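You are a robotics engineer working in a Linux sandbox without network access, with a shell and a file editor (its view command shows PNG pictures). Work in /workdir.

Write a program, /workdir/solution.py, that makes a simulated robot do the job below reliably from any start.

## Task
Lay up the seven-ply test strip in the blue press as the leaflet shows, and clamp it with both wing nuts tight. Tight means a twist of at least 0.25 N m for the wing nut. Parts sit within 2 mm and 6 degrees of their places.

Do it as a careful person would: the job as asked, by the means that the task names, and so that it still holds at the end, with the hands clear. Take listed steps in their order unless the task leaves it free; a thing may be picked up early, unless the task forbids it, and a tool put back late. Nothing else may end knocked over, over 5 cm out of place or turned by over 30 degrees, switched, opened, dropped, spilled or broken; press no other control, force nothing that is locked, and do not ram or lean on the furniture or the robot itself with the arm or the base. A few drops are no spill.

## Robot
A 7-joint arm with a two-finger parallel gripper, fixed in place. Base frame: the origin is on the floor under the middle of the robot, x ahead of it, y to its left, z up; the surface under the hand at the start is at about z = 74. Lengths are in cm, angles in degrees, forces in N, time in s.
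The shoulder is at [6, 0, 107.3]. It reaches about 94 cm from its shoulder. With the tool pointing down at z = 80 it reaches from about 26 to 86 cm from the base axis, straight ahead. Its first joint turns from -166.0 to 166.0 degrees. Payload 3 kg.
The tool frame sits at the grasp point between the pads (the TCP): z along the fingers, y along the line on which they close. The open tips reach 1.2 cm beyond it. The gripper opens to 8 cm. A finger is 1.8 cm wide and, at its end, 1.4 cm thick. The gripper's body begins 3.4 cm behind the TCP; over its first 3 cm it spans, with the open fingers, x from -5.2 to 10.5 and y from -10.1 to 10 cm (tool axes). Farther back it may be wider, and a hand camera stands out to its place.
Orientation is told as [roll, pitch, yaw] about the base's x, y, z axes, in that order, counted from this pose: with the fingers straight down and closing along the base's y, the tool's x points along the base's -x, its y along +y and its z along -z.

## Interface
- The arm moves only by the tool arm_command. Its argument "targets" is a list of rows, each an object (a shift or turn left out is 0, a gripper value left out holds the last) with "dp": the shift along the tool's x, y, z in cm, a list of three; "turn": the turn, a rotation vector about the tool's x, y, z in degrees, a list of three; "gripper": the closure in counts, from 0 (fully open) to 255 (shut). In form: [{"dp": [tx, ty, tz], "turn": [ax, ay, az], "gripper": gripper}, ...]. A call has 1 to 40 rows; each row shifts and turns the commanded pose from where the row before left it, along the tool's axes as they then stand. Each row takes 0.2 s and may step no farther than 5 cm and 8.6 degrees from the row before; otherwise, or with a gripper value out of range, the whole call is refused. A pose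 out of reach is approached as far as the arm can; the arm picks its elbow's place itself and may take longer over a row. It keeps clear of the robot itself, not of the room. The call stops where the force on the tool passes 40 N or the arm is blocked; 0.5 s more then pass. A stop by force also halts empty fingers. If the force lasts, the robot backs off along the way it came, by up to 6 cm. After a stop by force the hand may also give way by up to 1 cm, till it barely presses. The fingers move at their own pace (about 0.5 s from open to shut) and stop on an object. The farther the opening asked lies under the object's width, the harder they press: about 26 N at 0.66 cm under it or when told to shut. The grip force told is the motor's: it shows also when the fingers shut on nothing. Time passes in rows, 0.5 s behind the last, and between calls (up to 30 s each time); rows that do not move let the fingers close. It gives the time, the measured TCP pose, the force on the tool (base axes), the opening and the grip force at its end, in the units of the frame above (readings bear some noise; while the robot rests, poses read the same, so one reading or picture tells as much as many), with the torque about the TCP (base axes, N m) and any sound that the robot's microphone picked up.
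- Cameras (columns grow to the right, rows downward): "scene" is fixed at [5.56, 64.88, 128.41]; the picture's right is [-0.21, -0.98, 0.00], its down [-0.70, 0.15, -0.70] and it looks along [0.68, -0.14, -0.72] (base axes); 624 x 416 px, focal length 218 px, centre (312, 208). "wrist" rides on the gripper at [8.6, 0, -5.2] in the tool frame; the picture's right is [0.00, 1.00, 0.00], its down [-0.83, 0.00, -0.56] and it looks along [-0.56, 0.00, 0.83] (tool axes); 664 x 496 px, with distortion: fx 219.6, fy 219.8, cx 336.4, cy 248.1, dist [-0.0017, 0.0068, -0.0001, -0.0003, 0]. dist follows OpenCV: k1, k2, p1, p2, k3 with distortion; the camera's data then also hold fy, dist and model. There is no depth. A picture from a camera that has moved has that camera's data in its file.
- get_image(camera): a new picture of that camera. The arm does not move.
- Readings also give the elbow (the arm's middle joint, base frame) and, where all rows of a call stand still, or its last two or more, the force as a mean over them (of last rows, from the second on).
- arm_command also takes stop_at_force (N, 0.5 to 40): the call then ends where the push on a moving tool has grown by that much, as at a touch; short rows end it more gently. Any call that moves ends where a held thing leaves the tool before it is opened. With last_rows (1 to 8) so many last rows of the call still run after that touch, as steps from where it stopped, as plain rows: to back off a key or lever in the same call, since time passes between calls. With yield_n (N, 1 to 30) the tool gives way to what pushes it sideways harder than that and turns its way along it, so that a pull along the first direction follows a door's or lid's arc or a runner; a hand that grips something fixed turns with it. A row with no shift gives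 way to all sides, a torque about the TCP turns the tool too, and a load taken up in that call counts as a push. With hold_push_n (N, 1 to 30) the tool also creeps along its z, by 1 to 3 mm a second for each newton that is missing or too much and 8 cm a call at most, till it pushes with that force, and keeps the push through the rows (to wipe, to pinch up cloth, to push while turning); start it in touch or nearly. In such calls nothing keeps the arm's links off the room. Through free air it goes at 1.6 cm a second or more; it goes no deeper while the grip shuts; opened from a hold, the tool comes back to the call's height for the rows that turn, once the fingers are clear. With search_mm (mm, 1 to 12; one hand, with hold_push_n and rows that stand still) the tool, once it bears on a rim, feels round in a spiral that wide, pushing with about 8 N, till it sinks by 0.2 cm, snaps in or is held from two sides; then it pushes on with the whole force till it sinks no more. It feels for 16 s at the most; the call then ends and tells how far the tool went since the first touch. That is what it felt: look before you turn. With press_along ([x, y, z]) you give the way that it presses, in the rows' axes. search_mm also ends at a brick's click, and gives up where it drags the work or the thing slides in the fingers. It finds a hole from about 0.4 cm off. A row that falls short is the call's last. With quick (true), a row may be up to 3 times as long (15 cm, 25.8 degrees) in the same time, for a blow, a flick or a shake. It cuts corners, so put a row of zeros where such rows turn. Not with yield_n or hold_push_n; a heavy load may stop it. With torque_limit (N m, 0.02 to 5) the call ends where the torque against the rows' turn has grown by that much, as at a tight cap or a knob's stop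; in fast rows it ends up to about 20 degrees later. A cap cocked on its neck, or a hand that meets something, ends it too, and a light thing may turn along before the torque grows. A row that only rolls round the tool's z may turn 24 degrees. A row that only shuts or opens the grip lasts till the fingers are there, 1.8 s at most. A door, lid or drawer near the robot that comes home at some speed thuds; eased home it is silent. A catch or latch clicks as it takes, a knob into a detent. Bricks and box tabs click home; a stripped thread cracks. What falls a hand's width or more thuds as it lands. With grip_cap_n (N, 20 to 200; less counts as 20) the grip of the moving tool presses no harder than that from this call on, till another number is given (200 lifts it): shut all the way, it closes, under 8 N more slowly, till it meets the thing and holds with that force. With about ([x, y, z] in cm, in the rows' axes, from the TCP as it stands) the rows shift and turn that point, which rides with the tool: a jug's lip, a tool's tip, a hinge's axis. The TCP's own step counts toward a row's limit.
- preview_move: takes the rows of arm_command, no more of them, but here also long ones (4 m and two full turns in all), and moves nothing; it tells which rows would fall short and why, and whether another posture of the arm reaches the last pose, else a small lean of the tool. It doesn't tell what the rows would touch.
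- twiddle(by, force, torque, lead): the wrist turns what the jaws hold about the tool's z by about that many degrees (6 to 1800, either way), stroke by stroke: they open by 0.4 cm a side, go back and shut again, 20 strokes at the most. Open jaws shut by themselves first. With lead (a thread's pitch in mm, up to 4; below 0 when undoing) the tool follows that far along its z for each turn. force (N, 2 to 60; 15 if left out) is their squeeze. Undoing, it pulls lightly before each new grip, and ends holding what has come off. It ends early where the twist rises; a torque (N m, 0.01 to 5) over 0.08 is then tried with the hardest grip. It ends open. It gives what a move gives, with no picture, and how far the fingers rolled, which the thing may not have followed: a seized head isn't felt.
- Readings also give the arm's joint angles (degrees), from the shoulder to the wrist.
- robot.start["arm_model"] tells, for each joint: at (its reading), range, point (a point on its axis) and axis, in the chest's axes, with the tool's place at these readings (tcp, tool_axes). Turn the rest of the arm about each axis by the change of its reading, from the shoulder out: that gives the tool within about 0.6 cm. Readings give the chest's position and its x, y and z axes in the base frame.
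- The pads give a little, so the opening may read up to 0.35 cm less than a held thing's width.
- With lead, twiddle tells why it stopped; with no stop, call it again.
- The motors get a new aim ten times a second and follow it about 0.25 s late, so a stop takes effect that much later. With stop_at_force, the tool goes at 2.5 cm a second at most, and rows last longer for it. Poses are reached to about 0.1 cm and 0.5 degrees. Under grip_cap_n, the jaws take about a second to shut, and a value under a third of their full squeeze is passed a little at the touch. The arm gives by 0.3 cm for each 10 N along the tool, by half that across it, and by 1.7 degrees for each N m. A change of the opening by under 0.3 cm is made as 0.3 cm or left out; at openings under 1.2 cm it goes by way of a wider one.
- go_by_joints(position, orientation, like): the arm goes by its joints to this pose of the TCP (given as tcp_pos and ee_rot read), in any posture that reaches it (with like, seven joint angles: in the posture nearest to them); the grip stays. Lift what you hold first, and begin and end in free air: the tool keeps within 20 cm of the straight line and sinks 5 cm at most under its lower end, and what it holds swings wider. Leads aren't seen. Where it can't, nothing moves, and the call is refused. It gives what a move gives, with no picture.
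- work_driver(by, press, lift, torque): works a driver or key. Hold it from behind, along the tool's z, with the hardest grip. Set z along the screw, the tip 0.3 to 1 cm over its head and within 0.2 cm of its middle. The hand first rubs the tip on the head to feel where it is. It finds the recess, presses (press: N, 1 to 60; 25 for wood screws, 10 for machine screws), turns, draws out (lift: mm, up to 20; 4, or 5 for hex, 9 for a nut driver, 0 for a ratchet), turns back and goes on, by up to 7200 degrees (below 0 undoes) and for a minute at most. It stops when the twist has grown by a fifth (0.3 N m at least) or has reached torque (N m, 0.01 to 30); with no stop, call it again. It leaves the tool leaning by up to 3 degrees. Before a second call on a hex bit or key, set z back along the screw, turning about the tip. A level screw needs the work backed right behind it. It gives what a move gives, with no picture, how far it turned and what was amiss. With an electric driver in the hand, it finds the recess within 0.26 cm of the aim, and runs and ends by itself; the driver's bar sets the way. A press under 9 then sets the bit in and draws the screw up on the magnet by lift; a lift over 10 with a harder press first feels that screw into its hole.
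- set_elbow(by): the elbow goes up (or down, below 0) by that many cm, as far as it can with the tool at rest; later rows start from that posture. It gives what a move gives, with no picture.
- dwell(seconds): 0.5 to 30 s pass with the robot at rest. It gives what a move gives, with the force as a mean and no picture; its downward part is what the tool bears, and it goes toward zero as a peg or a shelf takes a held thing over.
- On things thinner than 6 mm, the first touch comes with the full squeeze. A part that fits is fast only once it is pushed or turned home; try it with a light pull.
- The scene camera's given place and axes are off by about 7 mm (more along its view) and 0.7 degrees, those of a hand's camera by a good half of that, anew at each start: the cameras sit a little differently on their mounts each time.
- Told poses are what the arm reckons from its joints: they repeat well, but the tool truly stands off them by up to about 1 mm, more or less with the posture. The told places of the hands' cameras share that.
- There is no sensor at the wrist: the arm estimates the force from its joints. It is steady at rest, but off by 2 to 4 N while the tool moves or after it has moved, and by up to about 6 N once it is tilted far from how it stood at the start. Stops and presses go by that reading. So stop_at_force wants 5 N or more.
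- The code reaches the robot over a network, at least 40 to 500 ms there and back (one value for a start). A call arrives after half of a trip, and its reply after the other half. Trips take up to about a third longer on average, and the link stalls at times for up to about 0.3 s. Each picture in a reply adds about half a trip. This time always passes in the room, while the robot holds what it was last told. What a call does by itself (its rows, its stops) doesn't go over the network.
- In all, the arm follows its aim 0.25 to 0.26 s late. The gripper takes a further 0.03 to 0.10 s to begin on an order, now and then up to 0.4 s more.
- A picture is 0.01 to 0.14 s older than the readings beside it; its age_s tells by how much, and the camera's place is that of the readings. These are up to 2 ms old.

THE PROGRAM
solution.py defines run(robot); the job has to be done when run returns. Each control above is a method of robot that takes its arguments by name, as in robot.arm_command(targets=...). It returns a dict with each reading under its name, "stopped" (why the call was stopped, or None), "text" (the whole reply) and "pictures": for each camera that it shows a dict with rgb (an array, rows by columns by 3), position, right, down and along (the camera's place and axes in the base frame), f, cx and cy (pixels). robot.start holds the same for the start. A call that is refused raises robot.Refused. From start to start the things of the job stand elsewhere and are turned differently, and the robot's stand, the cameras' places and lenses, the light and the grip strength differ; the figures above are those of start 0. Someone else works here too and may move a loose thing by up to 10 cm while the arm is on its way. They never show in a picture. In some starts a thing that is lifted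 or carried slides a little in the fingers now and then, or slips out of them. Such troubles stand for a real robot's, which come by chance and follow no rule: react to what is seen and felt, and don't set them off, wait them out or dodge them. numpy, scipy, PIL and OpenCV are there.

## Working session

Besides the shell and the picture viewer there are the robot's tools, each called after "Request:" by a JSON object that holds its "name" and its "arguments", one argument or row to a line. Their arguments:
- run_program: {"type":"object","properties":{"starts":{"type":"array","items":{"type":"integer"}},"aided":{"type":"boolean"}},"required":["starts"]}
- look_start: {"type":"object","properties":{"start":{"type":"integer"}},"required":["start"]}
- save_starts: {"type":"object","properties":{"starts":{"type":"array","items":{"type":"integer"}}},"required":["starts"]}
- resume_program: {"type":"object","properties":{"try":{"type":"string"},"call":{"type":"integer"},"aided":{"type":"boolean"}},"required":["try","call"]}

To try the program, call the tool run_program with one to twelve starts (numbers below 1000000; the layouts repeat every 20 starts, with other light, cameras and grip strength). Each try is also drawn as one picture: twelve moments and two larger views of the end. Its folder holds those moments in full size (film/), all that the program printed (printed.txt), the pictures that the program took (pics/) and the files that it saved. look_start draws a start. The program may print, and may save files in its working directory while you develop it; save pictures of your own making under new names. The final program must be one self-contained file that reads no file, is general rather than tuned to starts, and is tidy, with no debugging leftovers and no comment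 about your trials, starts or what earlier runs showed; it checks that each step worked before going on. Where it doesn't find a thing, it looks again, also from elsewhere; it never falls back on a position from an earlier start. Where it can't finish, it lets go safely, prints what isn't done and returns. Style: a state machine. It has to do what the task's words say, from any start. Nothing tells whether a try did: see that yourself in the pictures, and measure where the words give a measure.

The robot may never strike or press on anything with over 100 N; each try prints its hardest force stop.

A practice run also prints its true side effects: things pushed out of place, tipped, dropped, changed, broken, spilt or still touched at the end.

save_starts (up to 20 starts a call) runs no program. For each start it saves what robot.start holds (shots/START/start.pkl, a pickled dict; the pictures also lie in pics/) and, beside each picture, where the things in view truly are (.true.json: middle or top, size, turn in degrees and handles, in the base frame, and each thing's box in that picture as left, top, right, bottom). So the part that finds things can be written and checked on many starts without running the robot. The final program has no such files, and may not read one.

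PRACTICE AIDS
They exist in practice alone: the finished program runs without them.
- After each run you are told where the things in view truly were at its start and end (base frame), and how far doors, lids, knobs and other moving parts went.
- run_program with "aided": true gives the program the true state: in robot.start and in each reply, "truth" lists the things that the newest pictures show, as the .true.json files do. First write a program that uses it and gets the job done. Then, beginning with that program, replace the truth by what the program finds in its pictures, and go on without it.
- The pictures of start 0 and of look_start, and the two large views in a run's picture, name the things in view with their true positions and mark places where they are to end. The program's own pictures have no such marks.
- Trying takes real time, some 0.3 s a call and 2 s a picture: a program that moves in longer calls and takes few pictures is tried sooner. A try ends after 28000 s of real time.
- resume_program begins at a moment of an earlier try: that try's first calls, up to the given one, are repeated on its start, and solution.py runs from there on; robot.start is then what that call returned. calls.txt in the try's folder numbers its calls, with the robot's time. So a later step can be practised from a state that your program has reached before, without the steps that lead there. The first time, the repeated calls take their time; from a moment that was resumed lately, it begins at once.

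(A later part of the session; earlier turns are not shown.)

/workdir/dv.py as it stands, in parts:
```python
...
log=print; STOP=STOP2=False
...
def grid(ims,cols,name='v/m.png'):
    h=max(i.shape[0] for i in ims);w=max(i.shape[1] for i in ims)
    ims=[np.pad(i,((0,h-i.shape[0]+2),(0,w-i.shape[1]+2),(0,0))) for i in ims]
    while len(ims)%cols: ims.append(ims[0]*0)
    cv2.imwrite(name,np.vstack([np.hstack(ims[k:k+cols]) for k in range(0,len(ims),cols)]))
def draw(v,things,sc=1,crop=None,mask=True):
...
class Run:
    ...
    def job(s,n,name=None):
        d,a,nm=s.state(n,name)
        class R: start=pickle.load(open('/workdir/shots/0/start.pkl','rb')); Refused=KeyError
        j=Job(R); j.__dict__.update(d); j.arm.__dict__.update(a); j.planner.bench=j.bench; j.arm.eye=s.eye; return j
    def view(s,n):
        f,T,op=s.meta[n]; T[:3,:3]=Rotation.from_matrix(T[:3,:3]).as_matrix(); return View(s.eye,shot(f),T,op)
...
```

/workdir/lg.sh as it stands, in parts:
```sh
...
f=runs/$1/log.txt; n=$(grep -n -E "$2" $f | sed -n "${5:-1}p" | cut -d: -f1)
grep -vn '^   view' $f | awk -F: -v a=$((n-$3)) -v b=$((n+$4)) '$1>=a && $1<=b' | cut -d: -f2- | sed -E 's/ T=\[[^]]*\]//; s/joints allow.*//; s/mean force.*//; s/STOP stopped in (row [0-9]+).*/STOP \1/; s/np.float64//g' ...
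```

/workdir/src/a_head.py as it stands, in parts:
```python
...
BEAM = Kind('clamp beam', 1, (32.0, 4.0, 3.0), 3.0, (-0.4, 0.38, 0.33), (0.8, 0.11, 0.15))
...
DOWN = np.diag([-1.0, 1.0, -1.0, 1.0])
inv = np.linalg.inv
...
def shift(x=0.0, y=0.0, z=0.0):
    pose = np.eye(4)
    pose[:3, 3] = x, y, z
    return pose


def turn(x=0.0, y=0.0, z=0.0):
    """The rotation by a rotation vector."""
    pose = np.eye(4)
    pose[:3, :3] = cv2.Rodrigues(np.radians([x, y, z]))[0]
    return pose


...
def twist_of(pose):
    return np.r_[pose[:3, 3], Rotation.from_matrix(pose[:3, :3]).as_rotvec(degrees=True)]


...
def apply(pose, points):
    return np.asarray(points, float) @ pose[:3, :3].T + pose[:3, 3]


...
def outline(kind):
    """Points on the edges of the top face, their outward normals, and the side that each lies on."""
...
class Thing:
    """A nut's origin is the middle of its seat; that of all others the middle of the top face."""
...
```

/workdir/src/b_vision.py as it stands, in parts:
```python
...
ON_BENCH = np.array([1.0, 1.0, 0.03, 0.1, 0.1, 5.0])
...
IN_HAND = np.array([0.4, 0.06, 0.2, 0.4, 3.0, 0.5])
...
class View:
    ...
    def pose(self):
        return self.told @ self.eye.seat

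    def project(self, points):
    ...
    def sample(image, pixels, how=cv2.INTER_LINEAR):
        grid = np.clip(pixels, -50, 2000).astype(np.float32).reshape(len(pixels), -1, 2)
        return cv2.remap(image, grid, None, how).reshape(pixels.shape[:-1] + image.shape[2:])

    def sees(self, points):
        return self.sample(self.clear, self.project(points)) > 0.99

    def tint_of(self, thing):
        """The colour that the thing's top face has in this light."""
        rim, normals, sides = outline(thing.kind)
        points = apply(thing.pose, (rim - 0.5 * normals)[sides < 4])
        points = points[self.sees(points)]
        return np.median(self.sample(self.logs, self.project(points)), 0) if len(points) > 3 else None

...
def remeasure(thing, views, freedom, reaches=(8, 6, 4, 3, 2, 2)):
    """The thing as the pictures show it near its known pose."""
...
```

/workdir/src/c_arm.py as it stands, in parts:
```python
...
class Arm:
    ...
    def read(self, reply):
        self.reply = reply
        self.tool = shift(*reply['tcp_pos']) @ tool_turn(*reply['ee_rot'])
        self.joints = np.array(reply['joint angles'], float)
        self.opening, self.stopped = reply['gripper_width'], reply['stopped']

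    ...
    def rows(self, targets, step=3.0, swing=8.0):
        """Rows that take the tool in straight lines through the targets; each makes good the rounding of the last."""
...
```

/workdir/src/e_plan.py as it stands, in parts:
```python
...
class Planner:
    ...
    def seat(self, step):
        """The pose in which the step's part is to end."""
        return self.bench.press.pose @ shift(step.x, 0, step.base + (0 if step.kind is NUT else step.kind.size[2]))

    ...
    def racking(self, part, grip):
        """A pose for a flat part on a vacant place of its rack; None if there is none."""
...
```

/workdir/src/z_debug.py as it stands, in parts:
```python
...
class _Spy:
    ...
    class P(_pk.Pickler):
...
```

```bash
cd /workdir && n=$(grep -n "grip clamp" runs/056_start211/log.txt | head -1 | cut -d: -f1); sed -n "$((n-1)),$((n+82))p" runs/056_start211/log.txt | grep -vE "^   view|pic$" | sed 's/T=\[[^]]*\]//; s/ joints allow.*//; s/mean force.*//; s/cpu=.*//' | cut -c1-150; grep -E "gauge |press \[" runs/056_start211/log.txt | cut -c1-110
```

```text
== choose [14 laid] after call 373 t=686 
  grip clamp beam 0.84 (array([ 41.36,  25.86,  76.4 ,  -0.03,  -0.05, 133.96]), 5.4)
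== approach [14 laid] after call 373 t=686 
   #374 go_ t=688 p=[41.34, 25.85, 87.59] r=[-0.2, 0.1, 134.1] F=[1.5, 2.0, 0.2]  w=0.00 g=27  
   #375 arm t=689 p=[41.32, 25.84, 87.62] r=[-0.1, -0.1, 133.8] F=[2.1, 2.2, -0.1]  w=5.45 g=0  
  locate [ 38.16  29.25  77.03   0.14  -0.13 134.01] 1.0 [(12, 1.0), (40, 1.0), (12, 1.0), (40, 1.0), (26, 1.0)]
   #377 arm t=690 p=[41.38, 25.94, 79.81] r=[-0.1, -0.1, 133.8] F=[2.6, 1.6, 1.2]  w=5.45 g=0 
  locate [ 38.14  29.25  77.05  -3.    -6.57 133.95] 0.8022710622710623 [(12, 0.58), (71, 1.0), (12, 0.75), (70, 0.99), (39, 0.69)]
== grasp [14 laid] after call 378 t=690 
   #379 arm t=693 p=[41.36, 25.98, 76.33] r=[-5.9, 0.2, 134.1] F=[1.6, 3.0, 1.3]  w=5.45 g=0 
   #380 arm t=695 p=[41.42, 26.04, 76.43] r=[-5.7, 0.1, 134.1] F=[1.5, 3.2, 2.6]  w=4.10 g=34  
   #381 arm t=697 p=[41.3, 25.94, 91.6] r=[-5.9, 0.1, 134.1] F=[1.6, 1.2, -4.6]  w=4.02 g=32 
== carry [14 laid] after call 381 t=697 
  in hand [-0.01 -0.05  0.07  0.05 -0.21  0.16] 0.67 [(0, 0), (8, 1.0), (0, 0), (8, 1.0), (5, 0.0)]
   #383 go_ t=699 p=[48.84, 33.8, 91.52] r=[-0.1, 0.2, 134.8] F=[-0.4, 1.3, -2.0]  w=4.02 g=32  
  in hand [-0.   -0.06 -0.04  0.06 -0.05  0.16] 0.67 [(0, 0), (8, 1.0), (0, 0), (8, 1.0), (5, 0.0)]
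== mount [14 laid] after call 384 t=699 
   #385 arm t=701 p=[48.91, 33.72, 86.38] r=[-0.2, 0.2, 134.8] F=[-0.2, 1.9, -2.3]  w=4.02 g=32 
   #386 arm t=702 p=[48.84, 33.79, 86.41] r=[-0.1, 0.2, 134.8] F=[-0.8, 2.1, -2.9]  w=4.02 g=32 
   #387 arm t=704 p=[48.83, 33.8, 84.33] r=[0.2, 0.7, 134.6] F=[1.9, 2.1, -1.3]  w=4.00 g=31 STOP stopped in row 8: the force on the tool changed by a
   #388 arm t=721 p=[48.49, 33.85, 84.27] r=[0.0, 0.2, 135.0] F=[0.3, -1.6, 3.3]  w=4.00 g=31  
   #389 arm t=723 p=[48.46, 33.87, 84.26] r=[0.0, 0.1, 135.1] F=[0.8, 0.8, -3.7]  w=4.00 g=31 STOP stopped in row 3: the force on the tool changed by 
   #390 arm t=740 p=[48.27, 33.53, 84.26] r=[0.0, 0.4, 134.0] F=[11.2, -9.5, 5.4]  w=4.00 g=30  
  let go [ 0.26  0.53  8.98  0.02  0.2  -0.79]
  TROUBLE the clamp beam does not go over the stud
== recover [14 laid] after call 390 t=740 
   #391 dwe t=741 p=[48.28, 33.53, 84.25] r=[-0.1, 0.3, 134.0] F=[12.0, -8.6, 3.9]  w=4.00 g=31  
   #392 arm t=742 p=[47.83, 33.96, 91.32] r=[0.1, 0.2, 134.1] F=[0.2, 2.3, -4.5]  w=4.00 g=31 
== carry [14 laid] after call 392 t=742 
  in hand [ 0.04 -0.09 -0.02  0.12 10.22  0.01] 0.96 [(0, 0), (12, 1.0), (0, 0), (12, 0.92), (2, 0.0)]
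   #394 go_ t=744 p=[48.85, 33.82, 91.62] r=[0.0, -10.0, 134.7] F=[0.4, 0.4, -5.2]  w=4.00 g=31  
  in hand [ 0.01 -0.04  0.04  0.07  0.06  0.05] 1.0 [(0, 0), (12, 1.0), (0, 0), (13, 1.0), (2, 0.0)]
== mount [14 laid] after call 395 t=744 
   #396 arm t=745 p=[48.86, 33.79, 86.34] r=[0.0, -10.0, 134.7] F=[-0.2, 0.2, -3.1]  w=4.00 g=31 
   #397 arm t=748 p=[48.8, 33.8, 84.34] r=[0.1, -9.7, 134.7] F=[-1.3, 1.5, -1.2]  w=4.00 g=31 STOP stopped in row 7: the force on the tool changed by 
   #398 arm t=765 p=[48.42, 33.69, 84.27] r=[0.0, -10.2, 135.2] F=[0.1, 2.0, 2.3]  w=4.00 g=31  
   #399 arm t=766 p=[48.38, 33.66, 84.27] r=[0.0, -10.2, 135.2] F=[0.1, -0.1, -0.4]  w=4.00 g=31 STOP stopped in row 3: the force on the tool changed 
   #400 arm t=783 p=[48.12, 33.5, 84.25] r=[0.1, -10.0, 135.1] F=[0.7, 0.2, 2.4]  w=4.00 g=31  
  let go [0.3  0.74 8.96 0.12 0.08 0.33]
  TROUBLE the clamp beam does not go over the stud
== recover [14 laid] after call 400 t=783 
   #401 dwe t=784 p=[48.12, 33.5, 84.25] r=[0.0, -10.0, 135.1] F=[1.4, 0.6, 2.9]  w=4.00 g=30  
   #402 arm t=785 p=[48.1, 33.46, 91.36] r=[0.1, -9.9, 135.1] F=[-0.1, 1.6, -3.8]  w=4.00 g=31 
== carry [14 laid] after call 402 t=785 
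  in hand [-0.02 -0.    0.04  0.11 15.6  -0.04] 0.69 [(12, 1.0), (24, 0.92), (0, 0), (24, 0.83), (16, 0.0)]
  TROUBLE there is no place for the clamp beam
== recover [14 laid] after call 403 t=785 
   #404 dwe t=787 p=[48.12, 33.48, 91.36] r=[0.0, -10.0, 135.1] F=[-0.2, 1.6, -4.0]  w=4.00 g=31  
== carry [14 laid] after call 404 t=787 
  in hand [-0.01 -0.    0.    0.05  0.11 -0.03] 0.68 [(12, 1.0), (25, 0.88), (0, 0), (24, 0.83), (16, 0.0)]
  TROUBLE there is no place for the clamp beam
== recover [14 laid] after call 405 t=787 
   #406 dwe t=789 p=[48.12, 33.48, 91.36] r=[0.0, -10.0, 135.1] F=[-0.3, 1.6, -3.9]  w=4.00 g=31  
== carry [14 laid] after call 406 t=789 
  in hand [-1.09  0.01  0.5   0.11  0.11  0.01] 0.86 [(12, 1.0), (26, 0.88), (0, 0), (27, 0.89), (19, 0.68)]
  TROUBLE there is no place for the clamp beam
== recover [14 laid] after call 407 t=789 
   #408 dwe t=791 p=[48.12, 33.48, 91.36] r=[0.0, -10.0, 135.1] F=[-0.1, 1.7, -3.7]  w=4.00 g=31  
== carry [14 laid] after call 408 t=791 
  in hand [ 0.11  0.   -0.05  0.11 -0.02 -0.02] 0.86 [(12, 1.0), (25, 0.92), (0, 0), (25, 0.88), (19, 0.63)]
  TROUBLE there is no place for the clamp beam
== recover [14 laid] after call 409 t=791 
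   #410 dwe t=792 p=[48.12, 33.48, 91.36] r=[0.0, -10.0, 135.1] F=[-0.2, 1.6, -3.9]  w=4.00 g=32  
== carry [14 laid] after call 410 t=792 
  seat [ 0.01  0.04  0.98 -0.16 -0.42  0.2 ] press [ 45.6   37.07  75.8    0.05  -0.01 134.76] [(240, 0.85), (
  press [ 45.6   37.07  75.8    0.14  -0.04 134.77] [(180, 0.87), (207, 0.98), (180, 0.84), (247, 0.81), (0, 0
== gauge [0 laid] after call 31 t=71 cpu=28
  gauge 1 0.009 1.347
  gauge 0 -0.05 1.913
```

```bash
cd /workdir && python - <<'E'
from dv import *
R=Run('056_start211')
ims=[draw(R.view(378),[R.job(378,'grasp').part],1,None,False)]
for n,m,st in ((382,384,'mount'),(393,395,'mount'),(407,408,'carry')):
    j=R.job(m,st); v=R.view(n); ims.append(draw(v,[Thing(BEAM,v.tool@j.held)],1,None,False))
grid(ims,2)
print(twist_of(R.job(384,'mount').grip.hold@DOWN),twist_of(R.job(408,'carry').grip.hold@DOWN))
E
sed -n 118,150p src/a_head.py
```

```text
[-4.6  -0.   -0.62 -0.02  0.2   0.02] [ -5.8   -0.    -0.59  -0.01 -25.9    0.02]
        wing = np.array([(x, y * WING_THICKNESS / 2, z) for x, z in WING for y in (-1, 1)])
        return np.vstack([ring, ring + (0, 0, HUB_HEIGHT)]), wing, wing * (-1, 1, 1)
    rim = outline(kind)[0][::2] * (1, 1, 0)
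    return np.vstack([rim, rim - (0, 0, kind.size[2])]),


@lru_cache(None)
def outline(kind):
    """Points on the edges of the top face, their outward normals, and the side that each lies on."""
    length, width, _ = kind.size
    edges, bevel = [], 0.15 * (kind in (PRESS, BEAM))
    for side, normal in enumerate(circle(4)):
        if kind is WASHER:
            edges += [(way * length / 2, way, side) for way in circle(40)[10 * side:10 * side + 10]]
        else:
            out, half = (width / 2, length / 2) if side % 2 else (length / 2, width / 2)
            edges += [(normal * out + np.cross((0, 0, along), normal) - (0, 0, bevel), normal, side)
                      for along in np.linspace(0.3 - half, half - 0.3, int(min(half * 6, 40)))]
    for x, radius in {BEAM: ((STUD_X, 0.575), (-STUD_X, 0.575)), WASHER: ((0, 0.53),)}.get(kind, ()):
        edges += [(way * radius + (x, 0, 0), -way, 4) for way in circle(16)]
    return tuple(np.array(column) for column in zip(*edges))


class Thing:
    """A nut's origin is the middle of its seat; that of all others the middle of the top face."""

    astray = examined = shifted = held = ends = False
    tint = twist = None

    def __init__(self, kind, pose, score=0.0):
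        self.kind, self.pose = kind, pose
        self.score = self.weakest = score
```

View /workdir/v/m.png

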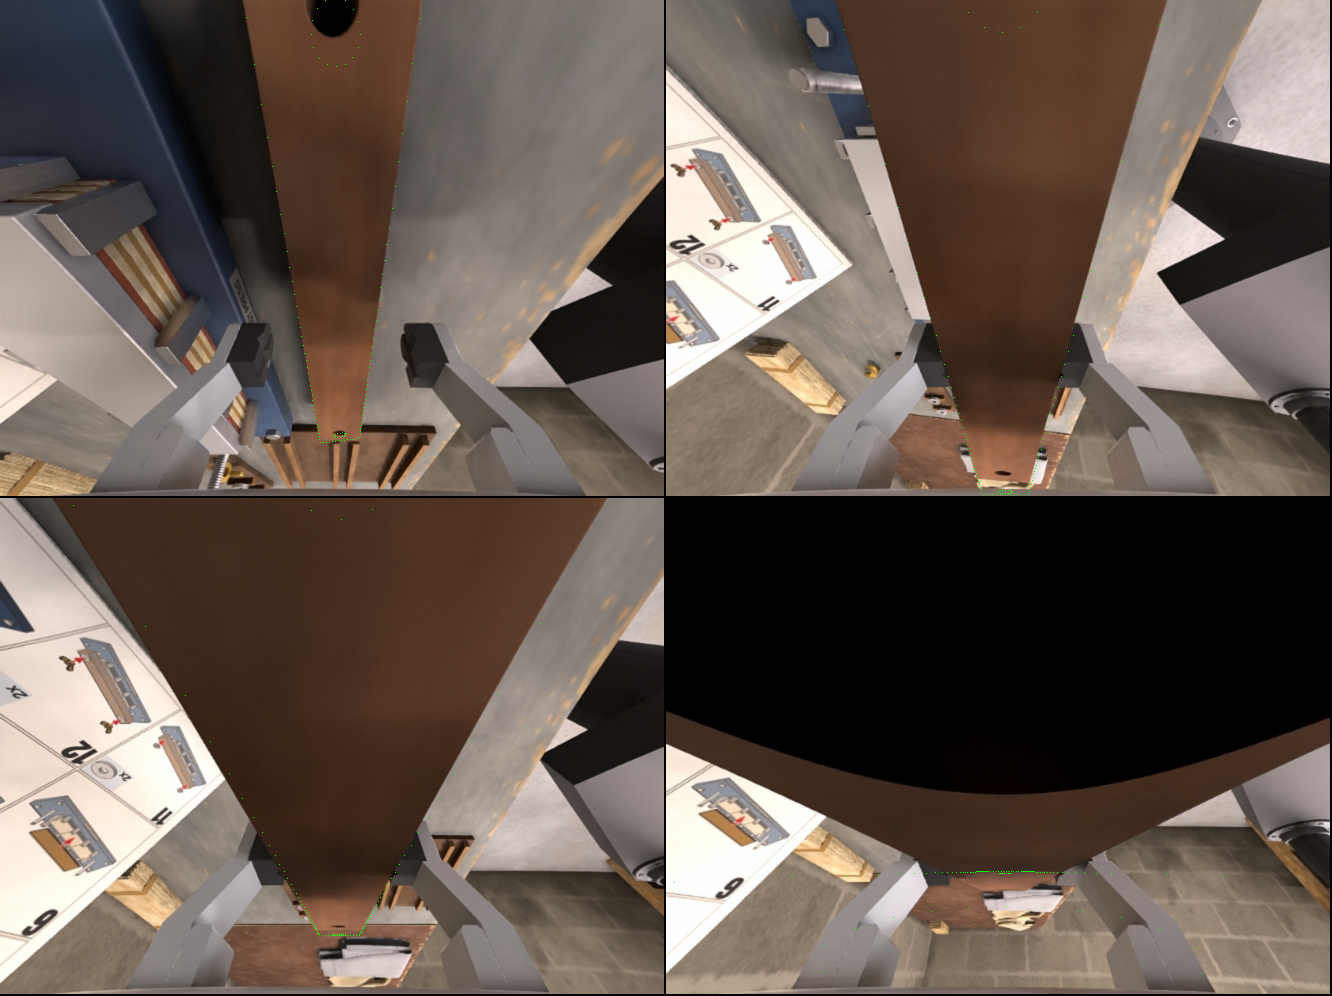

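```bash
cd /workdir && cat > bm.py <<'E'
import dv
from dv import *
dv.log=lambda *a:None
R=Run('056_start211'); p=R.job(373,'approach').part
for n in (376,378):
    best=max((remeasure(Thing(BEAM,p.pose@shift(x)),[R.view(n)],ON_BENCH) for x in (0,.7,-.7,1.4,-1.4)),key=lambda t:t.score)
    print(n,twist_of(inv(p.pose)@best.pose),best.score)
seen={}
for d in sorted(glob.glob('runs/0[3-5][0-9]_start*'))[::-1]:
    lay=int(d.split('start')[1])%20
    if lay in seen or not glob.glob(d+'/states.pkl'): continue
    try:
        R=Run(d[5:]); n=[x[0] for x in R.S if x[1]=='mount' and x[2]==14][0]
    except Exception: continue
    j=R.job(n,'mount'); seen[lay]=1; out=''
    for pitch in (-26,-16,-10,0,10,16,26):
        g=j.grip._replace(hold=j.grip.hold@turn(y=pitch))
        out+='.x'[j.planner.racking(j.part,g) is None]
    print(lay,out,end=' | ')
E
python bm.py
```

```text
376 [ 0.07 -0.05 -0.02  0.   -0.03  0.04] 1.0
378 [-0.46 -0.12 -0.03 -0.   -0.02  0.1 ] 1.0
0 xx...xx | 19 x.....x | 18 x.....x | 17 x..xxxx | 16 xx...xx | 15 ....... | 1 xxx.xxx | 11 xx...xx | 14 ....... | 13 xx....x | 12 xx...xx | 10 xxx.xxx | 6 xxx.xxx | 3 x...... | 7 xxx.xxx | 5 xxx..xx | 2 xx...xx | 9 ....... | 8 x.....x | 4 x.....x | 
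```

```bash
cd /workdir && grep -c "beam does not go over" runs/0[2-5]*/printed.txt | grep -v ":0" | tr '\n' ' '; echo; grep -c "washer . does not go over" runs/0[2-5]*/printed.txt | grep -v ":0" | tr '\n' ' '; echo; grep -c "no place" runs/0[2-5]*/printed.txt | grep -v ":0" | tr '\n' ' '; python - <<'E'
from dv import *
import collections
D=collections.defaultdict(list)
for d in sorted(glob.glob('runs/0[3-5][0-9]_start*')):
    try: L=open(d+'/log.txt').read().split('\n')
    except Exception: continue
    kind=None; s=[]
    for i,l in enumerate(L):
        if l.startswith('  grip '): kind=l.split()[1]
        if l.startswith('== approach'): s=[]
        if l.startswith('  locate'):
            s.append(float(l.split(']')[1].split()[0]))
            if len(s)==2: D[kind].append((round(s[0]-s[1],2),d[5:8]+d[14:],i+1))
print()
for k in D: print(k,len(D[k]),sorted(D[k])[::-1][:7])
E
cat > solution.py <<'E'
def run(robot):
    pass
E
```

```text
runs/022_start16/printed.txt:1 runs/056_start211/printed.txt:3 
runs/030_start110/printed.txt:1 
runs/056_start211/printed.txt:14 
face 126 [(0.03, '056436', 771), (0.03, '032200', 622), (0.02, '056435', 652), (0.02, '038353', 133), (0.02, '038211', 628), (0.02, '030115', 121), (0.01, '053435', 137)]
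crossband 573 [(0.17, '038353', 548), (0.12, '053435', 513), (0.11, '053435', 1062), (0.09, '033218', 495), (0.06, '053435', 447), (0.04, '030124', 452), (0.03, '033211', 358)]
core 131 [(0.14, '032216', 545), (0.03, '056211', 311), (0.02, '033211', 488), (0.01, '038211', 293), (0.0, '056440', 480), (0.0, '056440', 312), (0.0, '056439', 477)]
pressure 70 [(0.49, '056421', 692), (0.48, '038372', 663), (0.41, '042406', 669), (0.34, '056436', 842), (0.12, '033208', 667), (0.08, '042406', 704), (0.05, '030136', 822)]
clamp 63 [(0.25, '030118', 787), (0.2, '056211', 728), (0.11, '038302', 696), (0.08, '032202', 699), (0.08, '030111', 739), (0.07, '033208', 750), (0.07, '030118', 824)]
washer 122 [(0.2, '056437', 836), (0.2, '056437', 802), (0.15, '042401', 841), (0.15, '038353', 789), (0.15, '032206', 797), (0.13, '053435', 1453), (0.12, '033214', 782)]
wing 380 [(0.49, '030115', 712), (0.47, '042401', 1021), (0.45, '038331', 933), (0.44, '030136', 875), (0.44, '030113', 1233), (0.2, '030113', 765), (0.2, '030113', 717)]
```

Request:
{"name": "resume_program", "arguments": {
  "try": "056_start211",
  "call": 378
}}

```text
start 211: the program ran to its end; ended at 691 s after 0 calls; force stops 0; side effects: none; picture: runs/057_start211/film.png
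truly, at the start (base frame, cm): face veneer middle [58.5, -1.0, 75.9], turned -46.0 degrees; crossband middle [1.8, 54.3, 76.0], turned -49.0 degrees; crossband middle [8.1, 47.6, 76.0], turned -47.0 degrees; crossband middle [14.4, 40.9, 76.0], turned -48.0 degrees; core veneer middle [64.2, 4.8, 75.9], turned -44.0 degrees; crossband middle [7.9, 60.0, 76.0], turned -45.0 degrees; crossband middle [14.2, 53.3, 76.0], turned -46.0 degrees; crossband middle [20.4, 46.5, 76.0], turned -47.0 degrees; core veneer middle [75.9, 16.4, 75.9], turned -45.0 degrees; crossband middle [14.0, 65.7, 76.0], turned -49.0 degrees; crossband middle [20.2, 58.9, 76.0], turned -49.0 degrees; crossband middle [26.5, 52.2, 76.0], turned -45.0 degrees; face veneer middle [69.9, 10.8, 75.9], turned -45.0 degrees; pressure plate middle [40.2, 16.2, 74.5], turned -52.0 degrees; clamp beam middle [38.2, 29.2, 75.5], turned -46.0 degrees; thick washer middle [15.2, 77.3, 75.8], turned -37.0 degrees
truly, at the end (base frame, cm): face veneer middle [45.7, 37.1, 75.9], turned -45.0 degrees; crossband middle [40.6, 42.1, 76.9], turned -45.0 degrees; crossband middle [45.6, 37.2, 76.3], turned -45.0 degrees; crossband middle [40.6, 42.2, 76.3], turned -45.0 degrees; core veneer middle [45.7, 37.1, 76.6], turned -45.0 degrees; crossband middle [40.6, 42.1, 77.5], turned -45.0 degrees; crossband middle [45.5, 37.2, 76.9], turned -45.0 degrees; crossband middle [50.6, 32.1, 76.3], turned 135.0 degrees; core veneer middle [45.7, 37.1, 77.2], turned -45.0 degrees; crossband middle [50.6, 32.1, 77.5], turned 135.0 degrees; crossband middle [45.5, 37.2, 77.5], turned -45.0 degrees; crossband middle [50.6, 32.1, 76.9], turned -45.0 degrees; face veneer middle [45.6, 37.1, 77.9], turned -45.0 degrees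; pressure plate middle [45.7, 37.1, 78.5], turned -45.0 degrees; clamp beam middle [42.0, 26.1, 75.5], turned -47.0 degrees; thick washer middle [15.2, 77.3, 75.8], turned -37.0 degrees
```

```bash
cd /workdir && cat > bh.py <<'E'
import dv
from dv import *
dv.log=lambda *a:None
ims=[];rows=[]
for d in sorted(glob.glob('runs/0[3-5][0-9]_start*')):
    try:
        R=Run(d[5:]); k=[i for i,x in enumerate(R.S) if x[1]=='mount' and x[2]==14][0]
    except Exception: continue
    n=R.S[k][0]; j=R.job(n,'mount'); v=R.view(n)
    t=Thing(BEAM,v.tool@j.held); t.held=True; t.tint=v.tint_of(t); f=remeasure(t,[v],IN_HAND,(4,3,2,2))
    rim,nr,sd=outline(BEAM); P=apply(t.pose,(rim+0.25*nr)[sd==4]); vis=v.sees(P)
    dark=np.median(v.sample(v.logs,v.project(P[vis]))[:,0])-t.tint[0] if vis.sum() else 9
    rows.append((f.dbg[4],d[5:8]+d[14:],round(j.grip.hold[0,3],1),int(vis.sum()),round(float(dark),1),round(v.eye.seat[2,3],1)))
    if f.dbg[4][1]<0.3 and len(ims)<12: ims.append(draw(v,[t],1,(186,0,486,110),False))
for r in sorted(rows,key=lambda r:r[0][1]): print(*r,end=' | ')
grid(ims,4)
E
python bh.py
```

```text
(5, 0.0) 056211 -4.6 0 9.0 1.0 | (10, 0.2) 032216 -4.5 16 -0.6 0.3 | (9, 0.22) 033208 -4.7 11 -1.5 0.6 | (16, 0.25) 042416 -4.6 16 -0.2 -0.9 | (10, 0.3) 033219 -4.5 16 -1.9 0.5 | (16, 0.31) 032206 -4.6 16 -0.7 -0.6 | (14, 0.36) 030111 -4.6 16 -1.2 -0.2 | (11, 0.36) 038353 -4.7 16 -0.9 0.0 | (8, 0.38) 030102 -4.6 9 0.3 0.5 | (8, 0.38) 030110 -4.6 11 -1.1 0.7 | (16, 0.44) 030108 -4.6 16 -0.9 -0.4 | (16, 0.44) 032201 -4.7 16 -0.5 -0.7 | (16, 0.44) 056437 -4.6 16 -0.1 -0.5 | (8, 0.5) 032204 -4.7 9 -1.5 0.6 | (16, 0.5) 032205 -4.6 16 -0.7 0.1 | (16, 0.5) 056438 -4.6 16 0.1 -0.5 | (15, 0.53) 033217 -4.6 16 -1.0 -0.3 | (16, 0.56) 030107 -4.6 16 -0.1 -0.0 | (9, 0.56) 038372 -4.7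 9 0.3 0.4 | (16, 0.56) 056436 -4.7 16 0.0 -0.9 | (7, 0.57) 032202 -4.7 7 0.2 0.6 | (7, 0.57) 056439 -4.7 9 -0.0 0.7 | (10, 0.6) 038331 -4.5 13 -1.7 0.4 | (10, 0.6) 056440 -4.6 16 -1.9 0.1 | (16, 0.62) 032224 -4.7 16 -0.1 -0.5 | (8, 0.62) 038339 -4.7 11 0.1 0.4 | (9, 0.67) 033212 -4.6 13 -1.6 -0.1 | (3, 0.67) 038211 -4.6 0 9.0 1.0 | (16, 0.75) 042414 -4.7 16 0.1 -0.7 | (13, 0.77) 033213 4.6 16 -0.4 -0.1 | (9, 0.78) 030117 -4.6 13 -0.3 0.0 | (9, 0.78) 038302 -4.6 11 -0.7 0.1 | (14, 0.79) 038365 -4.6 16 -1.4 -0.4 | (10, 0.8) 030112 -4.6 13 -1.2 0.6 | (10, 0.8) 038321 -4.6 16 -1.6 -0.1 | (10, 0.8) 038343 -4.6 16 -2.0 0.4 | (16, 0.81) 032200 -4.6 16 -0.8 -0.3 | (16, 0.81) 033207 -4.6 16 -0.2 -0.3 | (16, 0.81) 033214 -4.6 16 -1.4 -0.0 | (16, 0.81) 042410 -4.7 16 -1.9 0.1 | (16, 0.81) 042413 -4.6 16 -0.7 -0.6 | (11, 0.82) 030113 -4.7 16 -2.1 0.6 | (11, 0.82) 033218 -4.7 16 -2.0 0.4 | (11, 0.82) 033229 -4.7 16 -1.8 0.1 | (14, 0.86) 038367 -4.6 16 -1.1 -0.1 | (15, 0.87) 033210 -4.6 16 -0.5 -0.3 | (8, 0.88) 032203 -4.7 11 -0.0 0.5 | (16, 0.88) 032209 -4.6 16 -0.0 -0.6 | (13, 0.92) 030115 -4.6 16 -0.3 0.0 | (14, 0.93) 042403 -4.6 16 0.1 -0.6 | (14, 0.93) 056435 -4.6 16 0.1 -1.9 | (16, 0.94) 042406 -4.6 16 -0.1 -0.5 | (16, 0.94) 056421 -4.6 16 -0.3 -0.3 | (14, 1.0) 030118 -4.6 16 -1.9 -1.2 | (16, 1.0) 030136 -4.6 16 -1.1 -0.4 | (16, 1.0) 033215 -4.6 16 -0.4 -0.5 | (16, 1.0) 042401 -4.6 16 0.3 -0.4 | (16, 1.0) 042411 -4.6 16 -0.5 -0.4 | (10, 1.0) 042412 -4.5 13 -1.7 0.4 | (8, 1.0) 042415 -4.7 9 0.0 0.8 | (12, 1.0) 053435 -4.6 16 -0.0 -1.9 | 
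```

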